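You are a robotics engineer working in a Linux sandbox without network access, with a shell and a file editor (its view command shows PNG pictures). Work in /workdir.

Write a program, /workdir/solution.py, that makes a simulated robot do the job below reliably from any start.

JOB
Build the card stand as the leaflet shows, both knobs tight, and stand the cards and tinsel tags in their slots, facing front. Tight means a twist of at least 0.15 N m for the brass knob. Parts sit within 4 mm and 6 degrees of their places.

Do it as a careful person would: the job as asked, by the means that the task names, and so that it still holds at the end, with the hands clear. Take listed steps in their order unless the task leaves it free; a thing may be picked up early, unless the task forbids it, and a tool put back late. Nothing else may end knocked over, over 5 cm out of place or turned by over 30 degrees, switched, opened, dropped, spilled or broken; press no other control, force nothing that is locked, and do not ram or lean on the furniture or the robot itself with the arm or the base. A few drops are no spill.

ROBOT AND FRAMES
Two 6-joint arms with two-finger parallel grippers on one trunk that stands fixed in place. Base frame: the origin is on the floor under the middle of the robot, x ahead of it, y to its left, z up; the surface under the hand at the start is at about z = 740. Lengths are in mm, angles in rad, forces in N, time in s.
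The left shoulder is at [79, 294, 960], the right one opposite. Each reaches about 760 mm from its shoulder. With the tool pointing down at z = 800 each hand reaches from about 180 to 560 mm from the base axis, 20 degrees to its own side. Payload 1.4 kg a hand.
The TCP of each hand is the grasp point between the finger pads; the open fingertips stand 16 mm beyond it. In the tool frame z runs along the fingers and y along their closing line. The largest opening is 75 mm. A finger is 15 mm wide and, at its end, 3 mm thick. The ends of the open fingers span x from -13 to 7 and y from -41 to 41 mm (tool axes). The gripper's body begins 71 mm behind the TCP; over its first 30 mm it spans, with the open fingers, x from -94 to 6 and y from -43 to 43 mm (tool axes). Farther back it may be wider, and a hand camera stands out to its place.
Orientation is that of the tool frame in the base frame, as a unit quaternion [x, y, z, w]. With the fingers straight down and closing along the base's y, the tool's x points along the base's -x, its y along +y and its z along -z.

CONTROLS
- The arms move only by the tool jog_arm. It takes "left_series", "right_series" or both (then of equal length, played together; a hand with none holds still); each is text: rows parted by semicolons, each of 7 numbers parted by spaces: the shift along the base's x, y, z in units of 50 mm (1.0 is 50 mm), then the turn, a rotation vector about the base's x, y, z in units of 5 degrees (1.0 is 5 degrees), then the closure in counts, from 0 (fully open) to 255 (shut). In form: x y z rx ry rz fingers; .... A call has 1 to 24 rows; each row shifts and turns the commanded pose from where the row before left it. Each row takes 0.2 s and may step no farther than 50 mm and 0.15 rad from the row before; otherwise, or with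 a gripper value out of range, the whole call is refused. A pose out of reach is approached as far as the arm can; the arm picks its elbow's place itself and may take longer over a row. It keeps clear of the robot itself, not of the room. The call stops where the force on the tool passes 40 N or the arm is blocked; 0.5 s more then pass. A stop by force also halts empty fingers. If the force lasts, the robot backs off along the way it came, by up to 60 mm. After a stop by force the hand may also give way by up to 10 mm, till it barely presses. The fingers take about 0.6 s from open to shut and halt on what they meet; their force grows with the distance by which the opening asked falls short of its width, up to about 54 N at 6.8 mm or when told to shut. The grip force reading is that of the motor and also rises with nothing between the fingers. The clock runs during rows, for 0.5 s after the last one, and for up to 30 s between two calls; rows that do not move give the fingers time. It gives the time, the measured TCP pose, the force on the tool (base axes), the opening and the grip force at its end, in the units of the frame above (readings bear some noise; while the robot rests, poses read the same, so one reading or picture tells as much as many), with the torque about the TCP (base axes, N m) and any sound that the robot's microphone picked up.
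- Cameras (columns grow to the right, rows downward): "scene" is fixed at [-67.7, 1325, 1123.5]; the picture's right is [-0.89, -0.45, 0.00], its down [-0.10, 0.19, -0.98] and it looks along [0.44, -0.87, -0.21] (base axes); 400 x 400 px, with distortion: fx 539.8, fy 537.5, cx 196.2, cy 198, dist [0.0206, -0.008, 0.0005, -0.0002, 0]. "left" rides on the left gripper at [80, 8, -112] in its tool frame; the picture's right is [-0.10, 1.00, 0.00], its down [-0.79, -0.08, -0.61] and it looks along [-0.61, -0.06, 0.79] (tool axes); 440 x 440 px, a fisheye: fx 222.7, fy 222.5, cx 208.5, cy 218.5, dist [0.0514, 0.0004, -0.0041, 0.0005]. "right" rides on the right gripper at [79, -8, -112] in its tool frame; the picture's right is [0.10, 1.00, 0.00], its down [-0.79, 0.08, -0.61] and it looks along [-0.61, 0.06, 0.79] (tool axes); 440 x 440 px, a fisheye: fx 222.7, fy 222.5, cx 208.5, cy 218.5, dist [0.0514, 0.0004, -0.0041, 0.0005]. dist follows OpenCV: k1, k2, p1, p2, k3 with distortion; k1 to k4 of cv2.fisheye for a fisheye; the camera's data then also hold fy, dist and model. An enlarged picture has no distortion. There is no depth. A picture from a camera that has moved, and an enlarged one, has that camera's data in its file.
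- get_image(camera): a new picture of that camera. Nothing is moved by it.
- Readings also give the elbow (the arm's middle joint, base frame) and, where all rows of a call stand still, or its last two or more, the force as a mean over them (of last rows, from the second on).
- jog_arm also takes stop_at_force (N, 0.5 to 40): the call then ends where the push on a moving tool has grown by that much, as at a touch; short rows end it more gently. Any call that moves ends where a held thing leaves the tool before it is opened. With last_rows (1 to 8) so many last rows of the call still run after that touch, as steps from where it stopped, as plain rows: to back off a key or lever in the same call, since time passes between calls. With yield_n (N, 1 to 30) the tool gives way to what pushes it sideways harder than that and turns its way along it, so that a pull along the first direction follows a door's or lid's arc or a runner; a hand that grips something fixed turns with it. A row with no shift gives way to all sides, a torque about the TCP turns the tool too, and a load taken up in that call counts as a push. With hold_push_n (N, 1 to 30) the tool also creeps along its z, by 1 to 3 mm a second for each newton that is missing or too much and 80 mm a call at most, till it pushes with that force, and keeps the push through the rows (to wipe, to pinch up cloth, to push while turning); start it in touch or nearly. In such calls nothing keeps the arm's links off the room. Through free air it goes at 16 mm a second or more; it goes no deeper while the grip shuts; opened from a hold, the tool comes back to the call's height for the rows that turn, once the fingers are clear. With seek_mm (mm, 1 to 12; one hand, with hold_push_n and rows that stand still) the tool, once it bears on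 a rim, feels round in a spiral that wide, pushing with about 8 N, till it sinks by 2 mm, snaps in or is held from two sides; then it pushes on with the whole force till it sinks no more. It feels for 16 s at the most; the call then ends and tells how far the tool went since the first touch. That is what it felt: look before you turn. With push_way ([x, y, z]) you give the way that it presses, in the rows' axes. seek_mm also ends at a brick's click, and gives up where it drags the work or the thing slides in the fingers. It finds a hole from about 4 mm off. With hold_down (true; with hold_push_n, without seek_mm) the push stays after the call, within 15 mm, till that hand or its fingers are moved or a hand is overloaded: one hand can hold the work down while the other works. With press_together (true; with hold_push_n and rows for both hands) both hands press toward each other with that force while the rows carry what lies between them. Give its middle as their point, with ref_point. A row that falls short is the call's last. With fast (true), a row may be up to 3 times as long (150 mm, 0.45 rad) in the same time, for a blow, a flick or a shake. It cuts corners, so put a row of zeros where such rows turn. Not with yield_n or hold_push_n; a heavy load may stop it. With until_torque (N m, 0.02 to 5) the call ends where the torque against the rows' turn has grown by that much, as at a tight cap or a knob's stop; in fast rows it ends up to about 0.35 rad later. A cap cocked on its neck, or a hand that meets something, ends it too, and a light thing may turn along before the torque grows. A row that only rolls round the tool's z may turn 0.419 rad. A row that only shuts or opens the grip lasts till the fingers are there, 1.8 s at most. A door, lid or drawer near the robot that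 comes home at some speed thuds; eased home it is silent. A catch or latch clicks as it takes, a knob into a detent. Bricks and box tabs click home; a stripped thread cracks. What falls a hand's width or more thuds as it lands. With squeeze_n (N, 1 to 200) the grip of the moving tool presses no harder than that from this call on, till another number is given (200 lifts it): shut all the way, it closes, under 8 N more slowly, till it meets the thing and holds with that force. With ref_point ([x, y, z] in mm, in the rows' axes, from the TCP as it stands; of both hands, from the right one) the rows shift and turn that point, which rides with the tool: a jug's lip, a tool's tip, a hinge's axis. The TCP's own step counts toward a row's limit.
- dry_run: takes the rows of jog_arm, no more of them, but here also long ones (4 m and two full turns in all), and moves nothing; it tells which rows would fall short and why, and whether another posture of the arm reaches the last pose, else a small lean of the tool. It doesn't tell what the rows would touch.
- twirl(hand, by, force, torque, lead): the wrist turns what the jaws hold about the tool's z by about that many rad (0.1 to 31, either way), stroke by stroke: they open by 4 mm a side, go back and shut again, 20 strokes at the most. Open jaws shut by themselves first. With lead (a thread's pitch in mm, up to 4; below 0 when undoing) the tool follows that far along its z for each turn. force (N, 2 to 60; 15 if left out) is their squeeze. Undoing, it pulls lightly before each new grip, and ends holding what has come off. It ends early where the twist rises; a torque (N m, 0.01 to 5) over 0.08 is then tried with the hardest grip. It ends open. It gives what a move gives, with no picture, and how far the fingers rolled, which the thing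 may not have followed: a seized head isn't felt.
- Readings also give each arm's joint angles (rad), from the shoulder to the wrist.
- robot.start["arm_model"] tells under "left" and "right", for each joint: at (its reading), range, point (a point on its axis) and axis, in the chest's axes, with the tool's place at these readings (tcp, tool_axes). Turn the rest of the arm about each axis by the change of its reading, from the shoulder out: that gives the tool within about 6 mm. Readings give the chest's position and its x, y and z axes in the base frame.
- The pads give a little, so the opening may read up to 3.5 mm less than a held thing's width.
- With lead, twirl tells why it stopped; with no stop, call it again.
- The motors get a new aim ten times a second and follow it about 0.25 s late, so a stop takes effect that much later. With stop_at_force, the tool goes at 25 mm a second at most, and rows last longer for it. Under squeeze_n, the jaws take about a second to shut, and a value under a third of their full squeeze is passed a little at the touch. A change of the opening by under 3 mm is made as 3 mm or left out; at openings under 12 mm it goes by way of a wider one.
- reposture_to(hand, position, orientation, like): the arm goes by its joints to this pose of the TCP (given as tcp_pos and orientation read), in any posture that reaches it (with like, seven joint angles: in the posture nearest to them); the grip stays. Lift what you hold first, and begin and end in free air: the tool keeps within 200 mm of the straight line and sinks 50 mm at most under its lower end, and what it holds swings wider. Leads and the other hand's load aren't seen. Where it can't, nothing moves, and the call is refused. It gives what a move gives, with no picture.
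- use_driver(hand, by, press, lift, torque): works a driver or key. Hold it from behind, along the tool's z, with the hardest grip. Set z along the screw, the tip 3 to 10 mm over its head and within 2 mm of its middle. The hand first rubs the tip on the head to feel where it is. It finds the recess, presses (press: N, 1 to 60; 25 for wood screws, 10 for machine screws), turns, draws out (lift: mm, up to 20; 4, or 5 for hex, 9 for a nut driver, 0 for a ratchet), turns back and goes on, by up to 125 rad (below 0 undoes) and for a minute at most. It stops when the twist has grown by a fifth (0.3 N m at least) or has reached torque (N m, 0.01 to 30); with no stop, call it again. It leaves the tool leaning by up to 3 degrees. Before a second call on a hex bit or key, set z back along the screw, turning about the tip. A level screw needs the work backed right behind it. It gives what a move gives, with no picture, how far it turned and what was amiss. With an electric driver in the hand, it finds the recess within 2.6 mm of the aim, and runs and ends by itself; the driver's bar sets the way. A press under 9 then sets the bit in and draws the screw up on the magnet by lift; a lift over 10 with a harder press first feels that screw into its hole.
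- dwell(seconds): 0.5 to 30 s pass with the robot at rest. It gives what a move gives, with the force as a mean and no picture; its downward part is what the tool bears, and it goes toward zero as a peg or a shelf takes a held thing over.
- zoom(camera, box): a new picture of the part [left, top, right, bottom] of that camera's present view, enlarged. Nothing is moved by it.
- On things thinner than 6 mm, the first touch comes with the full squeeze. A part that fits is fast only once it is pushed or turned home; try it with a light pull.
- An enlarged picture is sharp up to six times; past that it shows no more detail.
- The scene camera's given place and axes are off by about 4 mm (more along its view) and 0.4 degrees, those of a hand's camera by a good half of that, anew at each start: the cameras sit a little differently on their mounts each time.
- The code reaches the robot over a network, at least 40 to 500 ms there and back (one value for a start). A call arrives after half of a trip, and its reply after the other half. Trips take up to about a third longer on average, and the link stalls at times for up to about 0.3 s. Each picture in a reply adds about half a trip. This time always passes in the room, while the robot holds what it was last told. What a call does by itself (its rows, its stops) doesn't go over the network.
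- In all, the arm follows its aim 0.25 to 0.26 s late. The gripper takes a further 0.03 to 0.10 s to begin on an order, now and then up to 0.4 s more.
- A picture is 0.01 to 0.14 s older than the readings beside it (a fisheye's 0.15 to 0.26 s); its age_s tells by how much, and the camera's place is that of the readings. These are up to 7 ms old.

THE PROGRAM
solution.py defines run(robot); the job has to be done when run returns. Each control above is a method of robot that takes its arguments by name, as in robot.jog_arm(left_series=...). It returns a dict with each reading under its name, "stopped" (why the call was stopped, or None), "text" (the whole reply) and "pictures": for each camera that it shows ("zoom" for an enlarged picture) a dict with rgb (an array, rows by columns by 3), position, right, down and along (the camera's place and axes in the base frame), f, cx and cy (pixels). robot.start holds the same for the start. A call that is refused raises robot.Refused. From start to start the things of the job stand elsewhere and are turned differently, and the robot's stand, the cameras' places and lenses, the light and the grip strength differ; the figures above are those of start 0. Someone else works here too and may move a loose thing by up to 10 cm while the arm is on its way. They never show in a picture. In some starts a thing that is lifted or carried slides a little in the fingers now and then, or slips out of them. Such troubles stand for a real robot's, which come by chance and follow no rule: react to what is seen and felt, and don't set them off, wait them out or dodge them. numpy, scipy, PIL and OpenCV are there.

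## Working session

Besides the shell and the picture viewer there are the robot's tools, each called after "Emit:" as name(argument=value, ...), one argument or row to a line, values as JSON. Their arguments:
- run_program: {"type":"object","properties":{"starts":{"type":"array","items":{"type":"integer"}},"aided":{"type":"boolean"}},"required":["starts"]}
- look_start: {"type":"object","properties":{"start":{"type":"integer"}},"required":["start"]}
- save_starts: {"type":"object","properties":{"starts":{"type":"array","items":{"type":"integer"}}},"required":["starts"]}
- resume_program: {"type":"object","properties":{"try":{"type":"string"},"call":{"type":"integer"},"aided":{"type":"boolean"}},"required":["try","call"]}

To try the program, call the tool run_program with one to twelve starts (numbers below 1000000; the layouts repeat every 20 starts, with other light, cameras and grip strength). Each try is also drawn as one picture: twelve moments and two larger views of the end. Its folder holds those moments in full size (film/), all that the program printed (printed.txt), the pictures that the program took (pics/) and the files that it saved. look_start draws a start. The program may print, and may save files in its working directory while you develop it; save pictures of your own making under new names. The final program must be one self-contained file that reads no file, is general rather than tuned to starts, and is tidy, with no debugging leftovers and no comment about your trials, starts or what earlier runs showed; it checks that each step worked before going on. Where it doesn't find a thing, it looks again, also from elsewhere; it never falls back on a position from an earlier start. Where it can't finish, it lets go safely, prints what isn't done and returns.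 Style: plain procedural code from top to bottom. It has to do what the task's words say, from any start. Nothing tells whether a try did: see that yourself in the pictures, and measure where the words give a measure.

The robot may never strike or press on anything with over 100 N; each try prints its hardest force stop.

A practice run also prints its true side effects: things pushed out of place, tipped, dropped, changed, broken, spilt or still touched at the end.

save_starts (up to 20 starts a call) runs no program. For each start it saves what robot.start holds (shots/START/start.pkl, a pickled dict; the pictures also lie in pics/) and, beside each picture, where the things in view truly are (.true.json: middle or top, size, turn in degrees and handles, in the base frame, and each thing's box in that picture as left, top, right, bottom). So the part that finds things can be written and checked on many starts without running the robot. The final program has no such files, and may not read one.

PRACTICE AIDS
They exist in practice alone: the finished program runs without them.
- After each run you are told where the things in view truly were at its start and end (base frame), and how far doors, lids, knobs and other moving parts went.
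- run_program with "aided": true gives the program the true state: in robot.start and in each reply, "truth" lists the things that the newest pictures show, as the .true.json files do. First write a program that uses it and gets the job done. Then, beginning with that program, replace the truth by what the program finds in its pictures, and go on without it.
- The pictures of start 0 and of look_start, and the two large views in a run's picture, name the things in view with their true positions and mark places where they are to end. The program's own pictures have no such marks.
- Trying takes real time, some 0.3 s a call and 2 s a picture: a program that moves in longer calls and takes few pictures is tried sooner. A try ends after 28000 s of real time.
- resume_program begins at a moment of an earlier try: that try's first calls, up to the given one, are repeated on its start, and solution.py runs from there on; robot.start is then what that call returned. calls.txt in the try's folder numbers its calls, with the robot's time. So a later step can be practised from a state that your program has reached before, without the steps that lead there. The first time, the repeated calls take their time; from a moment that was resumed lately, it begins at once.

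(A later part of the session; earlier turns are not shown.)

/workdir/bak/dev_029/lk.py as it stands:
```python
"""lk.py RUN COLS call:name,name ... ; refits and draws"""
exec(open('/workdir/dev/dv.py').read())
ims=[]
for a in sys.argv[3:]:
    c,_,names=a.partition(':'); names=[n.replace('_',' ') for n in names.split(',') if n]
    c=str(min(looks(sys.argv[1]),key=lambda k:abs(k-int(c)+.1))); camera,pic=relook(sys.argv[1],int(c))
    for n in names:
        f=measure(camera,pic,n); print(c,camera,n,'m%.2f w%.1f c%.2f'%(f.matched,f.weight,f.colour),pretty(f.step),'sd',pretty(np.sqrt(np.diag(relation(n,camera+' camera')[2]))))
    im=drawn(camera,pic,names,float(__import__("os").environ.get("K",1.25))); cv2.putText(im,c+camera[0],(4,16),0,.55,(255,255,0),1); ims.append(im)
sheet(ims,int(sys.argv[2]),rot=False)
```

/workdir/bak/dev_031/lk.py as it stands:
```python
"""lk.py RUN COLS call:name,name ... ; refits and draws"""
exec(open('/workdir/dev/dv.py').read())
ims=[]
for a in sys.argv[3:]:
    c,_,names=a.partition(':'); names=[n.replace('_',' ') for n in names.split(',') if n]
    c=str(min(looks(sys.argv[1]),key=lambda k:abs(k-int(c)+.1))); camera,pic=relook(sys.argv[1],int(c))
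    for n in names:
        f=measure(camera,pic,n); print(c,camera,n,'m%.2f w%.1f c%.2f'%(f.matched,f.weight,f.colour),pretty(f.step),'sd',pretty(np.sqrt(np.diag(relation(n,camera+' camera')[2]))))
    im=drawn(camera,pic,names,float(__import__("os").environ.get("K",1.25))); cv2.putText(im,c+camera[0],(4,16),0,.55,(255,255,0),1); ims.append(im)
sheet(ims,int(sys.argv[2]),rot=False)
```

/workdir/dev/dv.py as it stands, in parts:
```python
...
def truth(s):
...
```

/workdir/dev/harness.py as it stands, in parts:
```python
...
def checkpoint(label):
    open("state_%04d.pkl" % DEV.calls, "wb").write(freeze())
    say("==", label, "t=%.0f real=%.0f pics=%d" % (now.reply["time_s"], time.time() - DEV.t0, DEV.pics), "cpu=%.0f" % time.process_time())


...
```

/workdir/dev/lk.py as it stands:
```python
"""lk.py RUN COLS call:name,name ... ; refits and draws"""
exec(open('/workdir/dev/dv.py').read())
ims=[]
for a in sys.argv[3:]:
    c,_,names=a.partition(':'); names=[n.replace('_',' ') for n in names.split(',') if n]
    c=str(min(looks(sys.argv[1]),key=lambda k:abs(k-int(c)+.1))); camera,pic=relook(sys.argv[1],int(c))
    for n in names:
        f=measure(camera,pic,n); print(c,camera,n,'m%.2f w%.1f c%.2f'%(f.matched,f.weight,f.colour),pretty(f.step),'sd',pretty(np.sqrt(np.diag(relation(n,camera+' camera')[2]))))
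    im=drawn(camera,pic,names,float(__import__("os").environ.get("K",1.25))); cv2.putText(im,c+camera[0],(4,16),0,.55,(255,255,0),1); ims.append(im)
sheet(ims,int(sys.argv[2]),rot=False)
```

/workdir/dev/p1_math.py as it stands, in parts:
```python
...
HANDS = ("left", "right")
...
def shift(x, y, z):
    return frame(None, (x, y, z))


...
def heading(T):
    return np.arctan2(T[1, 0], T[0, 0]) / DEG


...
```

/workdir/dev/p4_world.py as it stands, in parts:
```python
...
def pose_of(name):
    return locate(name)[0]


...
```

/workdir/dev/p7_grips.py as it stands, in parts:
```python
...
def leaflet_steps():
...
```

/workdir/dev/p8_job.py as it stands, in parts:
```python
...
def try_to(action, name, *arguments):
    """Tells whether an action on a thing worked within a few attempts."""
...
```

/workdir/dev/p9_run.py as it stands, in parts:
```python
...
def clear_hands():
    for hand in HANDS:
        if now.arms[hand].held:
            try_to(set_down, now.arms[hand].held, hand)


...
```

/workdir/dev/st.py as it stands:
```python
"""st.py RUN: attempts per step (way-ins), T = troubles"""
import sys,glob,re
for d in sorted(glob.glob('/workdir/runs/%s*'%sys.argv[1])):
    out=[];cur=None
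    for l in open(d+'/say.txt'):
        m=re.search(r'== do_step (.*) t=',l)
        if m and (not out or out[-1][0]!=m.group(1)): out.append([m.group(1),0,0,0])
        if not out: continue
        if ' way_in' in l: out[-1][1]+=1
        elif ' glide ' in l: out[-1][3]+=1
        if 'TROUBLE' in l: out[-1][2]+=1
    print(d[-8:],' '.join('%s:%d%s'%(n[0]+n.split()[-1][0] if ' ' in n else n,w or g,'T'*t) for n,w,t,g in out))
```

```bash
cd /workdir/dev; cat p5_motion.py; cat dg.sh; cat ed.py; sed -n 1,104p harness.py | head -60
```

```text
# ---------------------------------------------------------------- keeping clear

LEVERS = np.array([600, 600, 450, 280, 230, 130])      # about how far the hand goes for a rad of each joint


class Trouble(Exception):
    """A step did not work."""


def other(hand):
    return HANDS[hand == "left"]


def blocks_of(scene):
    """Six planes and eight corners for each block of these (model, pose)."""
    return np.concatenate([np.concatenate([m["blocks"][:, :6] @ inv(T), m["blocks"][:, 6:] @ T.T], 1) for m, T in scene])


def gap(a, b):
    """At least so far apart are two sets of blocks; below zero they overlap."""
    def outside(a, b):
        corners = b[:, 6:].transpose(1, 0, 2).reshape(-1, 4)
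        return (a[:, :6].reshape(-1, 4) @ corners.T).reshape(len(a), 6, 8, len(b)).min(2).max(1)
    return np.maximum(outside(a, b), outside(b, a).T).min()


def placed(name):
    return MODELS[now.things[name].kind], pose_of(name)


def fixtures(skip=(), furniture=None):
    """The blocks of all that the hands do not hold."""
    names = [n for n, thing in now.things.items() if thing.kind and thing.parent not in HANDS and n not in skip]
    return blocks_of([placed(n) for n in names] + (furniture or now.furniture))


def arm_blocks(hand):
    arm = now.arms[hand]
    return blocks_of(arm_links(hand, joints_now(hand), arm.opening) + ([placed(arm.held)] if arm.held else []))


def clearance(hand, q, opening, room, rival=None, load=None):
    """The gap between an arm, with a load (model, pose in the tool), and the room or the other arm."""
    links = arm_links(hand, q, opening)
    carried = [(load[0], links[0][1] @ load[1])] if load else []
    body = blocks_of(carried + links)
    least = gap(body[:-1], room)
    if rival is not None:
        least = min(least, 0.55 * (gap(body, rival) - 8))
    if load:
        least = min(least, gap(body[:len(load[0]["blocks"])], body[-3:]))
    return least


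def load_of(hand):
    held = now.arms[hand].held
    return (MODELS[now.things[held].kind], now.things[held].pose) if held else None


def find_path(hand, goal, margins=(28, 16, 7, 7, 7), start=None, rival=None):
    """Joint positions that lead to the goal well clear of everything, or None. With a start and a rival's blocks,
    it is for the empty hand at a later time."""
    room, opening, load = fixtures(), 45, None
    if start is None:
        start, rival, opening, load = joints_now(hand), arm_blocks(other(hand)), now.arms[hand].opening, load_of(hand)
    ends = [(q, clearance(hand, q, opening, room, rival, load)) for q in (start, goal)]
    if ends[1][1] < -3:
        return None

    def free(q, margin):
        need = min([margin] + [g - 2 + 0.005 * margin * np.linalg.norm((q - end) * LEVERS) for end, g in ends])
        return clearance(hand, q, opening, room, rival, load) > need

    def way_is_free(a, b, margin):
        count = int(np.linalg.norm((b - a) * LEVERS) / 14) + 2
        return all(free(a + (b - a) * k / count, margin) for k in sorted(range(1, count), key=lambda k: -(k & -k)))

    if way_is_free(start, goal, margins[0]):
        return [start, goal]
    tools = [arm_links(hand, q, opening)[0][1] for q in (start, goal)]
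    for margin in margins:
        drawn = [joints_for(hand, shift(-x, 0, z) @ T @ shift(0, 0, -back))[0] for T in tools
                 for x, z, back in ((0, 35, 0), (15, 70, 0), (0, 120, 0), (40, 170, 0), (0, 0, 45), (0, 40, 80), (60, 60, 0))]
        for k in range(1600 // margin):
            between = start + (goal - start) * now.rng.choice([0, 1, now.rng.random()])
            lifted = shift(*now.rng.normal((-20, 0, 90), 45)) @ arm_links(hand, between, opening)[0][1]
            aside = now.rng.normal(size=6) * 60 / LEVERS
            drawn.append((joints_for(hand, lifted)[0], between + aside * now.rng.uniform(0.4, 2),
                          between + (park_joints(hand) - between) * now.rng.uniform(0, 0.7) + aside)[k % 3])
        drawn = np.clip(drawn, JOINT_LOW + 0.08, JOINT_HIGH - 0.08)
        nodes, checked = np.array([start, goal] + [q for q in drawn if q[2] > 0.5 and free(q, margin)]), set()
        lengths = np.linalg.norm((nodes[:, None] - nodes) * LEVERS, axis=2)
        lengths = lengths + 50 + 0.002 * lengths ** 2
        for _ in range(400):
            total, before = dijkstra(lengths, indices=1, return_predecessors=True)
            if total[0] > 1e5:
                break
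            route = [0]
            while route[-1] != 1:
                route.append(before[route[-1]])
            for i, j in zip(route, route[1:]):
                if (i, j) not in checked and not way_is_free(nodes[i], nodes[j], margin):
                    lengths[i, j] = lengths[j, i] = 1e6
                    break
                checked.add((i, j))
            else:
                for k in range(len(route) - 2, 0, -1):
                    if way_is_free(nodes[route[k - 1]], nodes[route[k + 1]], margin):
                        del route[k]
                return nodes[route]
    return None


# ---------------------------------------------------------------- moving

DEAD_BAND = np.array([5, 10, 10, 7, 6, 6]) / 1000       # friction holds each joint within this of its aim
STIFFNESS = np.array([80, 80, 80, 5, 5, 5]) * 1000.0    # N mm a rad
BIG_JOINTS = np.array([1, 1, 1, 0, 0, 0])
UP = np.array([0, 0, 1.0])


def send(aims, **options):
    """Plays rows that lead to these aims ({hand: poses as they are read}). Tells why it was stopped."""
    steps = {hand: [(a, b[:3, 3] - a[:3, 3], rotvec(b[:3, :3] @ a[:3, :3].T)) for a, b in zip([now.arms[hand].aim] + poses, poses)]
             for hand, poses in aims.items()}
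    parts = 1 + np.max([[int(max(np.linalg.norm(way) / 49, np.linalg.norm(turn) / 0.148)) for _, way, turn in each]
                        for each in steps.values()], axis=0)
    aims = {hand: [frame(rot_of(turn * k / n) @ T[:3, :3], T[:3, 3] + way * k / n)
                   for (T, way, turn), n in zip(steps[hand], parts) for k in range(1, n + 1)] for hand in aims}
    for first in range(0, max(map(len, aims.values())), 24):
        series, before = {}, {hand: read_joints(hand) for hand in HANDS}
        for hand, poses in aims.items():
            arm, rows = now.arms[hand], []
            for T in poses[first:first + 24]:
                step = [*(T[:3, 3] - arm.aim[:3, 3]) / 50, *rotvec(T[:3, :3] @ arm.aim[:3, :3].T) / (5 * DEG)]
                rows.append(" ".join("%.5f" % v for v in step) + " %d" % round(255 * (1 - arm.opening / 75)))
                arm.aim = T
            series[hand + "_series"] = ";".join(rows)
        now.reply = now.robot.jog_arm(**series, **options)
        stopped = now.reply["stopped"] or "out of reach" in now.reply["text"] and "a pose is out of reach"
        for hand in aims:
            arm_moved(hand, np.abs(read_joints(hand) - before[hand]).sum())
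            if stopped:
                now.arms[hand].aim = read_pose(hand)
        if stopped:
            return stopped
    return None


def readings_for(hand, q):
    """The joint readings at which the arm truly stands at these joint angles."""
    goal, guess = arm_links(hand, q, 0)[0][1], q - now.arms[hand].error[:6]
    T, slope = arm_truth(hand, guess)
    weight = np.array([1, 1, 1, 200, 200, 200])
    J = slope[:, :6] * weight[:, None]
    return guess + np.linalg.solve(J.T @ J + 200 * np.eye(6), J.T @ (pose_step(inv(T) @ goal) * weight))


def within_limits(q):
    return np.clip(q, JOINT_LOW + 0.01, JOINT_HIGH - 0.01)


def aims_along(hand, path, pace=1.0):
    """Aims for rows along a path of joint angles, easing in and out."""
    sag = now.arms[hand].sag
    path = [arm_joints(hand, now.arms[hand].aim)[0]] + [within_limits(readings_for(hand, q) - sag) for q in path]
    fine = np.vstack([np.linspace(a, b, 2 + int(np.abs(b - a).max() / 0.05))[1:] for a, b in zip(path, path[1:])])
    fine = np.vstack([path[0], fine])
    poses = [arm_pose(hand, q) for q in fine]
    steps = np.array([pose_step(inv(a) @ b) for a, b in zip(poses, poses[1:])])
    rows = np.max([np.linalg.norm(steps[:, :3], axis=1) / 44, np.linalg.norm(steps[:, 3:], axis=1) / 0.135,
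                   np.abs(np.diff(fine, axis=0)).max(1) / 0.2], axis=0)
    clock = np.concatenate([[0], np.cumsum(rows + 1e-6)]) / pace
    speeds = np.concatenate([[0.5], np.ones(max(0, int(clock[-1]))), [0.5, 0.2]])
    times = np.cumsum(speeds) / speeds.sum() * clock[-1]
    return [arm_pose(hand, [np.interp(t, clock, column) for column in fine.T]) for t in times]


def follow(hand, path, pace=1.0):
    play(hand, aims_along(hand, path, pace))


def straight(hand, goal, start=None):
    """Joint angles along the straight way of the tool to a pose."""
    start = pose_of(hand) if start is None else start
    step = pose_step(inv(start) @ goal)
    count = 1 + int(max(np.linalg.norm(step[:3]) / 15, np.linalg.norm(step[3:]) / 0.1))
    return [joints_for(hand, start @ step_pose(step * k / count))[0] for k in range(1, count + 1)]


def park_joints(hand):
    return joints_for(hand, tool_pose((270, 440 * SIDE[hand], 1010), 15 * SIDE[hand], 20, 15 * SIDE[hand]))[0]


def park(hand):
    path = find_path(hand, park_joints(hand))
    if path is not None and np.abs(path[0] - path[-1]).max() > 0.1:
        follow(hand, path[1:])


def travel(hand, goal, alone=False):
    """Takes the arm to these joint angles; unless alone, the other arm moves aside if it is in the way."""
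    cramped = not alone and gap(blocks_of(arm_links(hand, goal, 40)), arm_blocks(other(hand))) < 100
    path = None if cramped else find_path(hand, goal, (28, 16))
    if path is None:
        if not alone:
            park(other(hand))
        path = find_path(hand, goal)
    if path is None:
        raise Trouble("no free way for the %s arm" % hand)
    follow(hand, path[1:])


def set_opening(hand, opening, **options):
    now.arms[hand].opening = float(np.clip(opening, 0, 75))
    send({hand: [now.arms[hand].aim]}, **options)


def give(hand, q, point, way, push=(0, 0, 0), twist=0.0):
    """The step of the joints' aims, mostly the soft wrist's, that shifts a point which rides on the tool
    this way, and also pushes there (N) and twists about the upright (N mm)."""
    _, points, axes = arm_chain(hand, q)
    J = np.cross(axes, point - points).T
    return (J.T @ (np.linalg.solve(J / STIFFNESS @ J.T, way) + push) + axes[:, 2] * twist) / STIFFNESS


def aim_at(hand, q, extra=0.0):
    return arm_pose(hand, within_limits(readings_for(hand, q) - now.arms[hand].sag + extra))


def play(hand, aims, **options):
    stopped = send({hand: aims}, **options)
    if stopped:
        raise Trouble(stopped)


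def miss(hand, goal, point):
    """The step from a pose that rides on the tool to where it is with the tool at its goal."""
    return pose_step(inv(pose_of(hand) @ point) @ goal @ point)


def settle(hand, goal, point, way, within, tries=3, lead_in=()):
    """Brings a pose that rides on the tool to rest where it is with the tool at its goal, ready to go on this way.
    The big joints arrive going that way, which takes up their friction; the wrist is shaken free of its own."""
    arm, q = now.arms[hand], joints_for(hand, goal)[0]
    going = np.where(joints_for(hand, shift(*way) @ goal)[0] - q > -3e-4, 1, -1) * BIG_JOINTS
    unhindered, shifted = arm.sag - DEAD_BAND * (going - arm.going), np.zeros(3)
    arm.sag, arm.going = unhindered, going
    slope = np.array([joints_for(hand, shift(*axis) @ goal)[0] - q for axis in np.eye(3)]).T
    for attempt in range(tries):
        behind = -DEAD_BAND * going
        far = np.linalg.norm(miss(hand, goal, point)[:3]) > 10
        aims = aims_along(hand, list(lead_in) + [q + 3 * behind], 0.5)[:-1] if far else [aim_at(hand, q, 3 * behind)]
        for back, shake in zip((3, 2.2, 1.6, 1.1, 0.7, 0.4, 0.2, 0, 0), (25, -22, 19, -16, 13, -10, 8, -6, 0)):
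            aims.append(aim_at(hand, q, back * behind + shake * (1 - BIG_JOINTS) / 1000))
        play(hand, aims)
        lead_in, off = (), miss(hand, goal, point)
        # A miss is put down to the joints' sag, but to a shift of the aim where that would take much sag.
        error = (0.95 if np.linalg.norm(off[:3]) > 2.5 else 0.5) * (joints_now(hand) - q)
        drift = np.linalg.solve(slope.T @ slope + 0.007 ** 2 * np.eye(3), slope.T @ error)
        arm.sag, arm.aim, shifted = np.clip(arm.sag + error - slope @ drift, -0.06, 0.06), shift(*drift) @ arm.aim, shifted + drift
        say("     settle", pretty(off), arm.sag * 1000, drift)
        if np.all(np.abs(off[:3]) < within) and np.linalg.norm(off[3:]) < 0.8 * DEG * max(1, within[0] / 2):
            return
        if attempt and np.linalg.norm(off[:3]) > 7:
            arm.sag, arm.aim = unhindered, shift(*-shifted) @ arm.aim
            return


def creep(hand, path, extras):
    """Goes on slowly from where the arm has settled, taking up the friction of each big joint that turns back."""
    arm, aims, turned_at = now.arms[hand], [], path[0]
    for q, extra in zip(path, extras):
        going = np.where((q - turned_at) * arm.going < -0.002, -arm.going, arm.going)
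        turned_at = np.where((q - turned_at) * going > 0, q, turned_at)
        arm.sag, arm.going = arm.sag - DEAD_BAND * (going - arm.going), going
        aims.append(aim_at(hand, q, extra))
    play(hand, aims)
#!/bin/bash
# dg.sh RUN from to [all]
f=$(ls -d /workdir/runs/$1*)/say.txt
if [ -z "$4" ]; then awk -v a=$2 -v b=$3 '$1>=a && $1<=b' $f | grep -v "^ *[0-9]* *[lrs] [a-z]\|settle" | sed 's/  */ /g; s/\[ /[/g; s/ real=.*//' | cut -c1-150
else awk -v a=$2 -v b=$3 '$1>=a && $1<=b' $f | sed 's/  */ /g; s/\[ /[/g; s/ real=.*//; s/\(settle \[[^]]*\]\).*/\1/' | cut -c1-150; fi
def sub(f,a,b,n=1):
    s=open(f).read(); assert s.count(a)>=1,(f,a); open(f,'w').write(s.replace(a,b) if n==0 else s.replace(a,b,n))
def cut(f,a,b,new):
    s=open(f).read(); i=s.index(a); j=s.index(b,i) if b else len(s); open(f,'w').write(s[:i]+new+s[j:])


# ================================================================ development harness
import pickle, base64, zlib, time, traceback
np.set_printoptions(precision=1, suppress=True, linewidth=170)
DEV = SimpleNamespace(calls=0, pics=0, shot=0, truth=None, log=[], t0=time.time())
TRUE_NAMES = {"stand base": "base", "stepped side": "side", "top bar": "bar", "tinsel tag": "tag"}


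class Spy:
    def __init__(self, robot):
        self.robot, self.start, self.Refused = robot, robot.start, robot.Refused

    def __getattr__(self, name):
        def call(**kw):
            r = getattr(self.robot, name)(**kw)
            DEV.calls += 1
            DEV.pics += name in ("zoom", "get_image")
            if r.get("truth") and name in ("zoom", "get_image"):
                DEV.truth = r["truth"]
            if r.get("stopped"):
                say("STOPPED", r["stopped"])
            DEV.log.append((DEV.calls, name, kw, {k: v for k, v in r.items() if k != "pictures"}))
            return r
        return call


def say(*a):
    print("%4d" % DEV.calls, *a, file=open("say.txt", "a"))


def pretty(step):
    return "[%5.1f %5.1f %5.1f |%5.1f %5.1f %5.1f]" % tuple(step / [1, 1, 1, DEG, DEG, DEG])


def freeze():
    d = {k: v for k, v in vars(now).items() if k not in ("robot", "lenses")}
    d["reply"] = {k: v for k, v in now.reply.items() if k not in ("pictures", "truth")}
    d["lenses"] = {c: dict({k: v for k, v in l.items() if k not in ("rgb", "image")}, image=np.zeros((l["image"].shape[0], 1))) for c, l in now.lenses.items()}
    return pickle.dumps(d)


def checkpoint(label):
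    open("state_%04d.pkl" % DEV.calls, "wb").write(freeze())
    say("==", label, "t=%.0f real=%.0f pics=%d" % (now.reply["time_s"], time.time() - DEV.t0, DEV.pics), "cpu=%.0f" % time.process_time())


_measure, _take_picture = measure, take_picture


def take_picture(camera, *a, **k):
    pic = _take_picture(camera, *a, **k)
    pic["call"] = DEV.calls
    open("look_%04d.pkl" % DEV.calls, "wb").write(zlib.compress(pickle.dumps((camera, {k: v for k, v in pic.items() if k != "image"}, freeze(), DEV.truth)), 1))
    return pic


def measure(camera, pic, name, *a, **k):
    fit = _measure(camera, pic, name, *a, **k)
    if VERBOSE or not fit.good:
```

```bash
cd /workdir/dev; cat mk.py; sed -n 60,104p harness.py; ls x*.py; ls -d ../runs/032*; for r in ../runs/032*; do echo $r; grep "==" $r/say.txt | tail -2; done
```

```text
"""python3 mk.py [final] | [exp.py [RUN CALL]] [-q]"""
import sys,glob,base64,zlib
args=[a for a in sys.argv[1:] if a!='-q']
src=''.join(open(f).read() for f in sorted(glob.glob('/workdir/dev/p[1-9]_*.py')))
if args[:1]!=['final']:
    state,call=None,0
    if len(args)>2:
        call=int(args[2]); f=sorted(glob.glob(f'/workdir/runs/{args[1]}*/state_{call:04d}.pkl'))[0]
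        state=base64.b64encode(zlib.compress(open(f,'rb').read())).decode()
    src+=open('/workdir/dev/harness.py').read()+f'\nSTATE={state!r}\nFIRST_CALL={call}\nFRESH={len(args)==1}\nVERBOSE={"-q" not in sys.argv}\n'
    if args: src+=open('/workdir/dev/'+args[0]).read()
compile(src,'solution.py','exec')
open('/workdir/solution.py','w').write(src); print(len(src.splitlines()),'lines')
    if VERBOSE or not fit.good:
        say("   %s %-11s m%.2f w%4.1f c%.2f %s %s" % (camera[0], name, fit.matched, fit.weight, fit.colour, pretty(fit.step), "" if fit.good else "BAD"))
    return fit


def traced(name, show=lambda *a: ""):
    inner = globals()[name]

    def outer(*a, **k):
        if name in CHECKPOINTS:
            checkpoint(name + " " + str(show(*a)))
        else:
            say(" ", name, show(*a))
        return inner(*a, **k)
    globals()[name] = outer


CHECKPOINTS = ("do_step", "insert", "tighten")
traced("tighten", lambda s: s.name)
traced("do_step", lambda s, *a: s.name)
traced("insert", lambda h, s, *a: h + " " + s.name)
traced("refind", lambda n: n)
traced("slide", lambda n, g, w, s, goals, *a: "%s %s" % (n, [T[:2, 3] for T in goals]))
traced("hand_over", lambda h, *a: h)
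traced("close_on", lambda h, n, g, *a: "%s %s pad %s z %s" % (h, n, (g.pose @ PAD)[:3, 3], g.pose[:3, 2].round(2)))
_run = run


def run(robot):
    spy = Spy(robot)
    try:
        if STATE:
            vars(now).update(pickle.loads(zlib.decompress(base64.b64decode(STATE))))
            now.robot, DEV.calls = spy, FIRST_CALL
            experiment()
        elif FRESH:
            begin(spy)
            experiment()
        else:
            _run(spy)
    except Exception:
        say(traceback.format_exc())
        print(traceback.format_exc()[-120:])
    checkpoint("end")
    pickle.dump(DEV.log, open("log.pkl", "wb"))
x1.py
x2.py
x3.py
x4.py
x5.py
x6.py
../runs/032_start60
../runs/032_start61
../runs/032_start62
../runs/032_start69
../runs/032_start73
../runs/032_start74
../runs/032_start60
 658 == tighten knob 1 t=1592 real=1962 pics=169 cpu=116
 836 == end t=2022 real=2482 pics=189 cpu=121
../runs/032_start61
 567 == tighten knob 1 t=1307 real=1597 pics=147 cpu=109
 714 == end t=1650 real=2008 pics=167 cpu=114
../runs/032_start62
1003 == tighten knob 1 t=2029 real=2509 pics=283 cpu=132
1133 == end t=2349 real=2877 pics=299 cpu=136
../runs/032_start69
 490 == tighten knob 1 t=1009 real=1248 pics=132 cpu=111
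 661 == end t=1367 real=1672 pics=152 cpu=116
../runs/032_start73
 570 == tighten knob 1 t=1197 real=1538 pics=159 cpu=116
 739 == end t=1528 real=1939 pics=179 cpu=121
../runs/032_start74
 764 == do_step knob 0 t=1468 real=1723 pics=239 cpu=184
 767 == end t=1481 real=1729 pics=240 cpu=184
```

```bash
cd /workdir/dev; cat x6.py; echo ------; cat x5.py | head -30; ./dg.sh 032_start69 640 661 | tail -12 | cut -c1-130
```

```text
def experiment():
    hand="left"
    def show(l):
        say(l,'aim',now.arms[hand].aim[:3,3],'read',read_pose(hand)[:3,3],[x[-150:] for x in now.reply['text'].split('\n') if 'reach' in x], now.reply['stopped'])
    def raw(rows):
        now.reply=now.robot.jog_arm(left_series=';'.join('%f %f %f 0 0 0 0'%tuple(np.array(r)/50) for r in rows))
        now.arms[hand].aim=shift(*np.sum(rows,0))@now.arms[hand].aim
    raw([(0,0,0)]); show('start')
    raw([(0,0,30)]*6+[(0,0,-30)]*6); show('up and down')
    raw([(0,0,30)]*6); show('up')
    raw([(0,0,0)]*2); show('rest')
    raw([(0,0,-30)]*3); show('down half')
    raw([(0,0,-30)]*3); show('down')
------
def experiment():
    for h,T in (('left',tool_pose((420,150,900),0,0,0)),('left',tool_pose((480,60,900),-90,35,-90)),('right',tool_pose((430,-150,900),0,45,0))):
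        q0=joints_for(h,T)[0]; follow(h,[q0]); P=shift(0,0,70)
        dq=arm_joints(h,shift(0,0,-1)@arm_pose(h,q0))[0]-q0
        s=np.where(dq>-3e-4,-1,1)*DEAD_BAND; big=np.array([1,1,1,0,0,0]); wr=1-big
        V={'same':[q0+s*a for a in (3,3,2,1.2,.6,.2,0)],
           'slow':[q0+s*a for a in (3,3,2,1.5,1.2,.9,.6,.4,.2,0)],
           'mix':[q0+s*big*a+wr*b*.001*(-1)**k for k,(a,b) in enumerate(zip((3,3,2.2,1.6,1.1,.7,.4,.2,0,0),(28,25,22,19,16,13,10,8,6,0)))],
           'dith':[q0+np.array([.6,1,-1,.6,.6,.6])*a*(-1)**k for k,a in enumerate(np.linspace(.035,.008,11))]+[q0]}
        for name,qs in V.items():
            R=[]
            for k in range(7):
                j=now.rng.normal(size=6)*.004
                send({h:[arm_pose(h,q+j) for q in qs]})
                G=arm_pose(h,q0+j); R.append(np.r_[(read_pose(h)@P)[:3,3]-(G@P)[:3,3],(read_joints(h)-q0-j)*1000])
            say(h,name,'mean',np.mean(R,0),'sd',np.std(R,0,ddof=1))
 649 circle 2 [1.4 0.8 -1.7] ang 3.8 j6 -0.16 0.3 23.7 
 650 circle -7 [1.1 0.5 -1.7] ang -5.2 j6 -0.17 0.34 23.7 
 651 circle -16 [0.7 0.3 -1.6] ang -13.6 j6 -0.20 0.42 23.7 
 652 circle -25 [0.9 0.7 -2.1] ang -22.8 j6 -0.19 0.44 24.0 
 653 circle -35 [0.3 0.9 -2.1] ang -32.5 j6 -0.13 0.39 24.0 
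 654 circle -44 [0.3 0.4 -2.3] ang -42.0 j6 -0.10 0.34 24.0 
 655 circle -53 [1.3 -0.3 -2.3] ang -50.5 j6 -0.16 0.31 23.7 
 656 circle -62 [1.5 -0.6 -2.5] ang -59.6 j6 -0.17 0.53 23.7 
 657 circle -71 [1.6 0.4 -1.8] ang -68.6 j6 -0.18 0.46 24.0 
 660 circle 0 [3.1 -2.6 7.5] ang -0.4 j6 0.06 -0.07 43.8 
 661 Traceback (most recent call last):
 661 == end t=1367
```

```bash
cd /workdir/dev; cat > x7.py <<'E'
def experiment():
    steps = leaflet_steps()
    frame_steps, card_steps = steps[:10], steps[10:]
    undone = [s.name for s in card_steps]
    home = pose_of("rack")
    try_to(slide_rack, "rack", shift(min(0, 235 - home[0, 3]), 0, 0) @ home)
    for step in card_steps:
        if not try_to(do_step, step.name, step):
            break
        undone.remove(step.name)
    else:
        undone += [step.name for step in card_steps if not try_to(confirm, step.name, step)]
    clear_hands()
    checkpoint("rack back")
    if not try_to(slide_rack, "rack", home, 6):
        undone.append("putting the rack back")
    for hand in HANDS:
        try_to(park, "base", hand)
    print(undone)
E
python3 mk.py x7.py 032_start69 661 -q
```

```text
2346 lines
```

Emit:
resume_program(
  try="032_start69",
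  call=661,
)

```text
start 69: the program ran to its end; ended at 2214 s after 389 calls; force stops 0; side effects: none; picture: runs/033_start69/film.png
truly, at the start (base frame, mm): stand base middle [436.0, 119.0, 768.0], turned -86.0 degrees; stepped side middle [243.0, -280.0, 804.0], turned -90.0 degrees; stepped side middle [323.0, -280.0, 804.0], turned -90.0 degrees; red rail middle [378.0, 399.0, 770.0], turned 0.0 degrees; green rail middle [393.0, 564.0, 753.0], turned 1.0 degrees; blue rail middle [378.0, 347.0, 770.0], turned 0.0 degrees; post middle [209.0, 163.0, 753.0], turned 88.0 degrees; post middle [253.0, 161.0, 753.0], turned 88.0 degrees; top bar middle [378.0, 451.0, 767.0], turned 0.0 degrees; tinsel tag middle [264.0, -157.0, 795.0], turned -90.0 degrees; tinsel tag middle [306.0, -157.0, 795.0], turned -90.0 degrees; tinsel tag middle [392.0, -157.0, 795.0], turned -90.0 degrees; tinsel tag middle [478.0, -157.0, 795.0], turned -90.0 degrees; tinsel tag middle [220.0, -157.0, 795.0], turned -90.0 degrees; tinsel tag middle [350.0, -157.0, 795.0], turned -90.0 degrees; tinsel tag middle [435.0, -157.0, 795.0], turned -90.0 degrees
truly, at the end (base frame, mm): stand base middle [435.0, 119.0, 768.0], turned -86.0 degrees; stepped side middle [409.0, 236.0, 806.0], turned 4.0 degrees; stepped side middle [426.0, 1.0, 806.0], turned 4.0 degrees; red rail middle [378.0, 115.0, 787.0], turned -86.0 degrees; green rail middle [418.0, 118.0, 825.0], turned -86.0 degrees; blue rail middle [458.0, 121.0, 863.0], turned -86.0 degrees; post middle [490.0, 272.0, 865.0], turned 94.0 degrees; post middle [513.0, -23.0, 865.0], turned -88.0 degrees; top bar middle [501.0, 124.0, 946.0], turned -86.0 degrees; tinsel tag middle [362.0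, 231.0, 835.0], turned -86.0 degrees; tinsel tag middle [368.0, 154.0, 835.0], turned -86.0 degrees; tinsel tag middle [375.0, 75.0, 835.0], turned -86.0 degrees; tinsel tag middle [381.0, -3.0, 835.0], turned -86.0 degrees; tinsel tag middle [406.0, 196.0, 873.0], turned -86.0 degrees; tinsel tag middle [412.0, 117.0, 873.0], turned -86.0 degrees; tinsel tag middle [418.0, 38.0, 873.0], turned -86.0 degrees
navy card: the left hand does not get to its grip
tag 2: the left hand does not get to its grip
[]
```

View /workdir/runs/033_start69/film.png

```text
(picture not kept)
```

```bash
cd /workdir/dev; python3 st.py 033_start69; grep -n "TROUBLE\|==" ../runs/033_start69/say.txt | cut -c1-100
```

```text
_start69 wc:3 nc:3T yc:18 t0:3 t3:7 t5:7 t1:4 t2:3T t4:3 t6:3 wc:0 nc:0 yc:0 t0:0 t3:0 t5:0 t1:0 t2:0 t4:0 t6:0
9: 677 == do_step winter card t=1400 real=1565 pics=2 cpu=2
22: 703 == insert right winter card t=1463 real=1635 pics=7 cpu=7
37: 724 == do_step navy card t=1501 real=1699 pics=16 cpu=10
43: 734 TROUBLE navy card the left hand does not get to its grip
45: 736 == do_step navy card t=1526 real=1721 pics=18 cpu=12
50: 744 == insert left navy card t=1542 real=1734 pics=19 cpu=13
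62: 763 == do_step yellow card t=1575 real=1802 pics=28 cpu=18
66: 769 == insert right yellow card t=1588 real=1814 pics=29 cpu=19
104: 821 == do_step tag 0 t=1712 real=2019 pics=45 cpu=26
110: 831 == insert left tag 0 t=1737 real=2036 pics=46 cpu=27
123: 852 == do_step tag 3 t=1776 real=2096 pics=54 cpu=30
128: 860 == insert left tag 3 t=1796 real=2112 pics=55 cpu=31
148: 888 == do_step tag 5 t=1855 real=2214 pics=64 cpu=34
152: 894 == insert right tag 5 t=1867 real=2223 pics=65 cpu=35
176: 925 == do_step tag 1 t=1935 real=2319 pics=74 cpu=38
180: 932 == insert left tag 1 t=1952 real=2329 pics=75 cpu=39
193: 951 == do_step tag 2 t=1991 real=2398 pics=82 cpu=41
198: 960 TROUBLE tag 2 the left hand does not get to its grip
200: 962 == do_step tag 2 t=2016 real=2418 pics=84 cpu=44
204: 969 == insert left tag 2 t=2033 real=2431 pics=85 cpu=45
216: 988 == do_step tag 4 t=2066 real=2488 pics=93 cpu=49
220: 995 == insert left tag 4 t=2082 real=2500 pics=94 cpu=50
231:1012 == do_step tag 6 t=2110 real=2553 pics=101 cpu=52
235:1018 == insert right tag 6 t=2122 real=2562 pics=102 cpu=53
247:1037 == do_step winter card t=2156 real=2621 pics=110 cpu=59
250:1038 == do_step navy card t=2156 real=2627 pics=111 cpu=63
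253:1039 == do_step yellow card t=2156 real=2634 pics=112 cpu=67
257:1041 == do_step tag 0 t=2170 real=2644 pics=113 cpu=73
261:1042 == do_step tag 3 t=2170 real=2652 pics=114 cpu=79
264:1043 == do_step tag 5 t=2170 real=2662 pics=115 cpu=85
267:1044 == do_step tag 1 t=2170 real=2671 pics=116 cpu=90
270:1045 == do_step tag 2 t=2170 real=2677 pics=117 cpu=93
273:1046 == do_step tag 4 t=2170 real=2683 pics=118 cpu=96
276:1048 == do_step tag 6 t=2203 real=2693 pics=119 cpu=101
278:1048 == rack back t=2203 real=2693 pics=119 cpu=101
279:1050 == end t=2214 real=2699 pics=119 cpu=101
```

```bash
cd /workdir/dev; cp -r /workdir/dev /workdir/bak/dev_033 2>/dev/null; ./dg.sh 033_start69 724 744 all | head -40; ./dg.sh 033_start69 955 962 all; ls ../runs/033_start69/pics | tail -5
```

```text
 724 seated? winter card [-0.6 0.2 0.0 | -0.1 -2.9 0.2] [0.2 -0.2]
 724 == do_step navy card t=1501
 727 close_on left navy card pad [0. 56. 94.] z [0. -0.7 -0.7]
 728 settle [0.1 -3.1 -3.7 | 1.7 -0.4 -0.7]
 729 settle [2.0 -2.5 2.0 | 0.3 0.2 -0.2]
 730 settle [-4.3 3.7 -1.8 | -0.5 -0.4 0.2]
 731 settle [5.5 -1.5 2.1 | 0.3 0.3 -0.2]
 734 TROUBLE navy card the left hand does not get to its grip
 734 refind navy card
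 736 == do_step navy card t=1526
 739 close_on left navy card pad [0. 56. 94.] z [0. -0.7 -0.7]
 740 settle [-3.5 2.2 -2.2 | -0.2 -0.2 0.3]
 741 settle [2.7 -1.7 3.1 | 0.3 0.2 -0.3]
 742 settle [-1.0 0.4 -0.2 | -0.3 -0.1 0.1]
 744 == insert left navy card t=1542
 955 settle [-0.7 4.7 3.2 | -0.3 -0.2 -0.2]
 956 settle [-5.5 -0.0 -5.1 | -0.2 -1.0 0.2]
 957 settle [5.2 -1.1 5.2 | 0.1 0.8 -0.3]
 960 TROUBLE tag 2 the left hand does not get to its grip
 960 refind tag 2
 962 == do_step tag 2 t=2016
990_zoom.png
994_zoom.json
994_zoom.png
997_zoom.json
997_zoom.png
```

```bash
cd /workdir/dev; ./dg.sh 033_start69 769 821 | head -50; K=0.9 python3 lk.py 033_start69 2 1037:"winter card" 1046:"tag 4"
```

```text
 769 == insert right yellow card t=1588
 773 doubt 0.8354638913617533
 774 doubt 0.6894506118364163
 774 doubt 0.6894506118364163
 780 glide [-0.0 -65.6 9.3 | 4.2 -0.4 0.1] [9.3 19.6] [3.0, 0.4, 0.6]
 781 glide [4.1 -79.4 10.3 | -0.7 -0.7 -0.3] [10.3 8.5] [-4.7, -1.7, -1.3]
 782 glide [3.0 0.1 9.0 | 0.3 -0.7 -0.0] [8.6 9.3] [1.5, 0.1, 1.9]
 784 seated? yellow card [2.7 -3.0 9.3 | 0.8 -1.6 -0.1] [8.3 10.2]
 785 glide [2.6 2.7 30.6 | 0.5 -0.8 0.0] [29.9 31.2] [-6.8, -4.3, -3.4]
 787 glide [-0.2 -65.3 9.2 | 4.1 -0.2 0.3] [9.2 19.3] [2.4, 0.3, 0.7]
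 788 glide [2.8 -77.7 11.0 | -0.6 -0.7 0.1] [11. 9.6] [-5.5, -2.8, -1.5]
 789 glide [5.1 1.8 29.9 | 0.3 -1.1 0.2] [29.6 30.2] [-7.6, -2.9, -4.4]
 794 glide [1.2 -65.4 9.8 | 4.4 -0.4 0.3] [9.8 20.4] [3.1, 1.2, 0.7]
 795 glide [4.2 -73.8 13.7 | 0.5 -0.9 0.1] [13.7 14.9] [-4.8, -2.1, 0.2]
 796 glide [5.0 -79.1 14.6 | -0.4 -1.3 -0.2] [14.6 13.7] [-4.5, -2.6, 0.2]
 797 glide [2.9 1.3 27.6 | 0.4 -0.6 0.3] [27.1 28.1] [-1.0, -1.1, -0.6]
 799 glide [0.5 -63.2 9.4 | 4.3 -0.2 0.3] [9.4 20. ] [3.1, 1.5, 0.7]
 800 glide [3.1 -73.1 14.4 | 0.1 -0.8 0.0] [14.4 14.7] [-4.3, -2.7, -0.5]
 801 glide [4.7 -79.5 14.8 | -0.6 -1.1 -0.2] [14.8 13.3] [-6.7, -3.5, -0.2]
 802 glide [3.0 3.3 26.2 | 0.5 -0.5 0.1] [25.6 26.9] [-2.9, -1.7, -2.8]
 809 glide [-1.6 -64.2 9.3 | 4.2 -0.2 0.2] [9.3 19.5] [4.0, 0.2, 0.3]
 810 glide [1.0 -77.7 9.5 | -1.1 -0.7 0.1] [9.5 6.9] [-4.2, -2.7, -0.9]
 811 glide [-0.6 -2.3 -0.2 | -0.4 -0.3 0.2] [0.3 -0.7] [2.3, 1.4, -0.1]
 813 seated? yellow card [-0.1 -1.6 0.4 | -0.1 -0.4 0.2] [0.5 0.2]
 817 seated? yellow card [0.8 -5.1 -6.0 | 0.7 1.5 2.3] [-6.9 -5. ]
 819 seated? yellow card [1.4 -4.1 -5.7 | 0.7 1.0 2.3] [-6.6 -4.8]
 821 seated? yellow card [0.4 -1.4 -0.2 | -0.1 0.2 2.8] [-0.2 -0.3]
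 821 == do_step tag 0 t=1712
1037 left winter card m0.86 w9.6 c0.79 [ -4.8   1.9  -0.0 |  0.0   0.0  -0.4] sd [  1.5   1.1   0.7 |  0.3   0.5   0.8]
1046 left tag 4 m0.82 w19.5 c0.57 [  0.9   0.4   0.1 | -0.0  -0.0  -0.5] sd [  0.8   1.0   0.6 |  0.4   0.3   0.6]
```

View /workdir/pics/a.png

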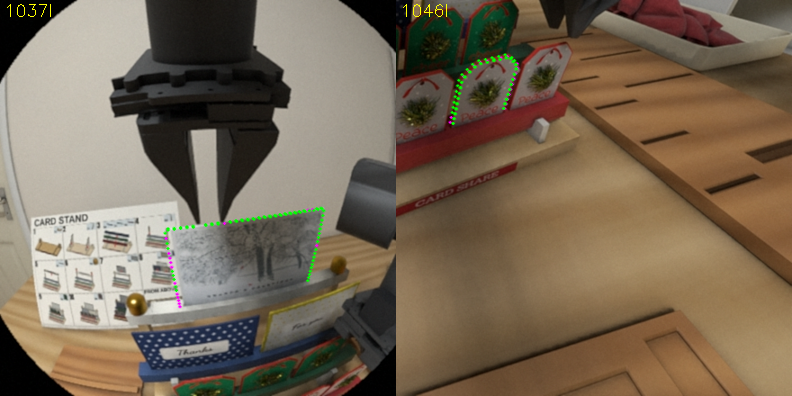

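```bash
cd /workdir/dev
grep "TROUBLE\|==\|refind\|slide\|slid" ../runs/032_start74/say.txt | sed 's/  */ /g; s/ real=.*//' | cut -c1-90 | head -70; ./dg.sh 032_start74 30 62 all | grep -v settle | head -50
```

```text
 12 slide base [array([495.6, -32.7]), array([511.6, -32.7])]
 34 refind base
 36 refind post tray
 38 == do_step side 0 t=61
 44 == insert right side 0 t=76
 49 TROUBLE side 0 the place for the side 0 is not seen
 50 refind base
 57 TROUBLE side 0 cannot find the base
 58 refind base
 65 TROUBLE side 0 cannot find the base
 66 refind base
 73 TROUBLE side 0 cannot find the base
 74 refind base
 81 TROUBLE side 0 cannot find the base
 82 refind base
 89 TROUBLE side 0 cannot find the base
 90 refind base
 97 TROUBLE side 0 cannot find the base
 98 refind base
 99 == do_step side 0 t=155
 120 == insert right side 0 t=208
 138 == do_step side 1 t=244
 144 == insert right side 1 t=257
 164 == do_step red rail t=296
 164 refind red rail
 172 == insert left red rail t=313
 191 == do_step green rail t=354
 191 refind green rail
 200 == insert left green rail t=376
 219 == do_step blue rail t=416
 219 refind blue rail
 250 == insert left blue rail t=497
 270 == do_step post 0 t=539
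 277 == insert left post 0 t=556
 301 TROUBLE post 0 the post 0 does not sit right
 301 refind post 0
 303 == do_step post 0 t=602
 309 == insert left post 0 t=615
 335 TROUBLE post 0 the place for the post 0 is not seen
 336 refind base
 338 == do_step post 0 t=672
 338 == insert left post 0 t=672
 358 == do_step post 1 t=702
 374 == insert right post 1 t=740
 396 == do_step bar t=780
 396 refind bar
 414 == insert right bar t=825
 424 slid bar
 436 == do_step knob 0 t=868
 449 refind knob 0
 463 refind knob 0
 477 refind knob 0
 491 refind knob 0
 505 refind knob 0
 519 TROUBLE knob 0 no way to place the knob 0
 519 refind knob 0
 521 == do_step knob 0 t=1028
 521 refind knob 0
 534 refind knob 0
 548 refind knob 0
 562 refind knob 0
 576 refind knob 0
 590 refind knob 0
 604 TROUBLE knob 0 no way to place the knob 0
 604 refind knob 0
 606 == do_step knob 0 t=1183
 606 refind knob 0
 620 refind knob 0
 634 refind knob 0
 649 refind knob 0
 34 refind base
 36 r base m0.90 w80.4 c0.86 [-0.9 1.0 1.0 | 0.3 0.2 0.2] 
 36 refind post tray
 38 r base m0.47 w35.0 c0.76 [1.7 -6.6 1.1 | 0.1 -0.2 -0.7] 
 38 r post tray m0.41 w43.9 c0.73 [8.5 2.1 4.0 | 1.5 -0.1 -0.6] BAD
 38 == do_step side 0 t=61
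 40 r rack m0.89 w176.2 c0.75 [-1.1 -4.8 -0.2 | -0.3 -0.0 0.1] 
 40 r side 0 m0.99 w32.4 c0.90 [-0.3 -0.1 0.3 | -0.0 -0.0 -0.1] 
 40 close_on right side 0 pad [0. -8. 56.] z [0. -0.5 -0.9]
 44 == insert right side 0 t=76
 48 r base m0.26 w63.2 c0.74 [-0.3 -1.6 -0.9 | -0.1 0.1 0.3] BAD
 48 r side 0 m0.88 w35.9 c0.68 [0.7 -0.8 0.1 | -0.2 -0.8 1.0] 
 49 l base m0.25 w60.3 c0.72 [-2.6 -6.2 4.6 | 0.3 0.1 -0.3] BAD
 49 l side 0 m0.84 w30.4 c0.88 [-9.1 7.2 4.8 | 0.7 1.1 -0.0] 
 49 TROUBLE side 0 the place for the side 0 is not seen
 50 r side 0 m0.89 w35.7 c0.67 [0.2 -0.7 -0.3 | -0.2 -0.2 0.1] 
 50 refind base
 51 l base m0.29 w41.6 c0.78 [3.0 -2.6 -3.2 | 0.7 0.0 0.7] BAD
 53 l base m0.47 w43.2 c0.78 [-20.9 -2.4 -2.1 | -0.1 0.3 -0.6] 
 55 l base m0.42 w39.8 c0.78 [-0.7 2.8 1.3 | -0.2 0.2 -1.2] BAD
 57 l base m0.42 w57.0 c0.73 [-1.3 7.6 -3.8 | 0.2 0.1 -0.3] BAD
 57 TROUBLE side 0 cannot find the base
 58 r side 0 m0.91 w35.8 c0.67 [0.1 -0.1 -0.1 | -0.1 -0.1 0.1] 
 58 refind base
 59 l base m0.35 w61.1 c0.77 [-4.9 -3.1 1.5 | -0.1 -0.1 0.8] BAD
 61 l base m0.40 w57.8 c0.76 [-4.7 11.6 -3.8 | 0.1 0.4 0.5] BAD
```

```bash
cd /workdir/dev; sed -n 1,40p dv.py; ls ../runs/032_start74 | grep -v "look_\|state_"; cat ../runs/032_start74/printed.txt | tail -5
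```

```text
import glob,pickle,time,json,sys
for _f in sorted(glob.glob('/workdir/dev/p[1-9]_*.py')): exec(compile(open(_f).read(),_f,'exec'))
from PIL import Image
np.set_printoptions(precision=2,suppress=True,linewidth=170)
def load(run,f='log.pkl'): return pickle.load(open(sorted(glob.glob(f'/workdir/runs/{run}*/{f}'))[0],'rb'))
def overlay(pic,scene,groups,up,k=2):
    im=cv2.resize(pic['rgb'],None,fx=k,fy=k,interpolation=cv2.INTER_CUBIC)
    for w in groups:
        f=edge_samples(pic,scene,w,up,spread(.01,.01))
        if not f: continue
        tot,_=edge_match(f,np.zeros(len(f['uv'])),0.8)
        for uv,t in zip(f['uv'],tot):
            cv2.circle(im,tuple(np.round(((uv+.5)*k-.5)*8).astype(int)),7,(0,255,0) if t>.08 else (255,0,255),-1,cv2.LINE_AA,3)
    return im
def sheet(ims,cols,path='/workdir/pics/a.png',rot=True):
    h=max(i.shape[0] for i in ims); w=max(i.shape[1] for i in ims)
    W=np.zeros((h*((len(ims)+cols-1)//cols),w*cols,3),np.uint8)
    for n,i in enumerate(ims): W[n//cols*h:n//cols*h+i.shape[0],n%cols*w:n%cols*w+i.shape[1]]=i[::-1,::-1] if rot else i
    Image.fromarray(W).save(path)
def ray(pic,C,u,v,rot=True):
    if rot: u,v=439-u,439-v
    x=(u+.5-pic['cx'])/pic['f']; y=(v+.5-pic['cy'])/pic.get('fy',pic['f'])
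    if pic.get('model')=='fisheye':
        r=np.hypot(x,y); t=r; k=pic['dist']
        for _ in range(9): t=r/(1+k[0]*t**2+k[1]*t**4+k[2]*t**6+k[3]*t**8)
        x,y=x/r*np.tan(t),y/r*np.tan(t)
    W=inv(C); return W[:3,3],W[:3,:3]@unit(np.array([x,y,1]))
def onplane(r,ax,val): o,d=r; return (o+d*(val-o[ax])/d[ax]).round(1)
def truth(s):
    seen={}
    for c in ['scene','left','right']:
        for t in json.load(open(f'/workdir/shots/{s%20}/pics/000_{c}.true.json'))['things']: seen[(t['name'],tuple(t['centre']))]=t
    T=list(seen.values()); g=lambda n:sorted([t for t in T if t['name']==n],key=lambda t:t['centre'][0])
    b=g('stand base')[0]; sd=g('stepped side')[0]; po=g('post')
    o=dict(base=shift(*b['centre'][:2],740)@turn_z(b['yaw']+90),rack=shift(*sd['centre'][:2],740)@turn_z(sd['yaw']+90))
    a,c=np.array(po[0]['centre']),np.array(po[1]['centre']); m=(a+c)/2
    o['post tray']=shift(m[0],m[1],740)@turn_z(np.arctan2(*(c-a)[1::-1])/DEG); o['all']=T
    for n,k in(('red rail',)*2,('green rail',)*2,('blue rail',)*2,('top bar','bar')):
        t=g(n)[0]; o[k]=shift(*t['centre'])@turn_z(t['yaw']-90)@shift(0,0,-10 if k=='bar' else -13)
    return o
calls.txt
film
film.png
log.pkl
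pics
printed.txt
say.txt
solution.py
knob 0: no grip on the knob 0
knob 0: no grip on the knob 0
knob 0: no grip on the knob 0
knob 0: no grip on the knob 0
Not done: knob 0, knob 1, winter card, navy card, yellow card, tag 0, tag 3, tag 5, tag 1, tag 2, tag 4, tag 6
```

```bash
cd /workdir/dev; sed -n 40,70p dv.py; cat > /tmp/q.py <<'E'
exec(open('/workdir/dev/dv.py').read())
import zlib
print('true start',truth(74)['base'][:3,3],heading(truth(74)['base']))
for c in (2,36,38,48,97,99,138,270,767):
    fs=glob.glob(f'/workdir/runs/032_start74/look_{c:04d}.pkl'); 
    if fs: st=pickle.loads(zlib.decompress(open(fs[0],'rb').read()))[2]
    else:
        fs=glob.glob(f'/workdir/runs/032_start74/state_{c:04d}.pkl')
        if not fs: continue
        st=open(fs[0],'rb').read()
    vars(now).update(pickle.loads(st)); print(c,pose_of('base')[:3,3],heading(pose_of('base')), pose_of('post tray')[:3,3])
E
python3 /tmp/q.py; K=0.7 python3 lk.py 032_start74 4 36:base 38:base 53:base 57:base
```

```text
    return o
def fmt(T): return '(%.1f %.1f %.1f | %.1f)'%(*T[:3,3],heading(T))
import zlib
def say(*a): print(*a)
def pretty(step): return "[%5.1f %5.1f %5.1f |%5.1f %5.1f %5.1f]" % tuple(step / [1, 1, 1, DEG, DEG, DEG])
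def rdir(run): return sorted(glob.glob(f'/workdir/runs/{run}*'))[0]
def thaw(run,call): vars(now).update(pickle.load(open(rdir(run)+'/state_%04d.pkl'%call,'rb')))
def relook(run,call):
    camera,pic,st,tr=pickle.loads(zlib.decompress(open(rdir(run)+'/look_%04d.pkl'%call,'rb').read()))
    vars(now).update(pickle.loads(st)); now.truth=tr
    return camera,prepare(pic,now.gains[camera])
def looks(run): return sorted(int(f[-8:-4]) for f in glob.glob(rdir(run)+'/look_*.pkl'))
def drawn(camera,pic,names,k=1.5):
    all_names,scene,up=view_from(pose_of(camera+' camera'))
    im=overlay(pic,scene,[[all_names.index(n)] for n in names],up,k)
    return im if camera=='scene' else im[::-1,::-1].copy()
def who(hand,q,opening,load=None):
    links=arm_links(hand,q,opening); out=[]
    items=[(n,placed(n)) for n,t in now.things.items() if t.kind and t.parent not in HANDS]+list(zip(('table','trunk','leaflet','tub'),now.furniture))
    parts=[('%s%d'%(n,i),b[None]) for n,l in zip(('hand','wrist','fore','upper'),links[:3]) for i,b in enumerate(blocks_of([l]))]
    if load: parts+=[('load',blocks_of([(load[0],links[0][1]@load[1])]))]
    out=[(round(gap(b,blocks_of([it])),1),p,n) for p,b in parts for n,it in items]
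    return sorted(out)[:4]
true start [596. -41. 740.] -3.0
2 [3000.    0.    0.] 0.0 [4000.    0.    0.]
36 [511.58 -32.74 739.89] 4.0 [397.75  22.16 740.07]
38 [511.03 -32.18 740.4 ] 4.169957082555927 [397.93  21.97 740.06]
48 [514.27 -39.53 740.38] 3.488837760049604 [365.33  20.03 740.11]
97 [493.35 -29.4  740.  ] 3.114734623716265 [364.02  19.71 740.08]
99 [493.35 -29.4  740.  ] 3.1144430944631907 [364.02  19.71 740.08]
138 [583.65 -37.6  740.37] 4.381252816942075 [363.9   19.44 740.04]
270 [583.97 -35.99 740.18] 4.510168348872508 [363.29  20.35 740.05]
767 [584.62 -28.09 740.28] 5.077445756690589 [363.14  24.26 739.86]
36 right base m0.90 w80.4 c0.86 [ -0.9   1.0   1.0 |  0.3   0.2   0.2] sd [  0.6   0.3   0.3 |  0.1   0.2   0.2]
38 right base m0.47 w35.0 c0.76 [  1.7  -6.6   1.1 |  0.1  -0.2  -0.7] sd [  1.2   0.6   0.8 |  0.2   0.3   0.5]
53 left base m0.47 w43.2 c0.78 [-20.9  -2.4  -2.1 | -0.1   0.3  -0.6] sd [  1.1   2.2   1.3 |  0.3   0.4   0.5]
57 left base m0.42 w57.0 c0.73 [ -1.3   7.6  -3.8 |  0.2   0.1  -0.3] sd [  6.1   6.2   2.1 |  0.3   0.4   1.8]
```

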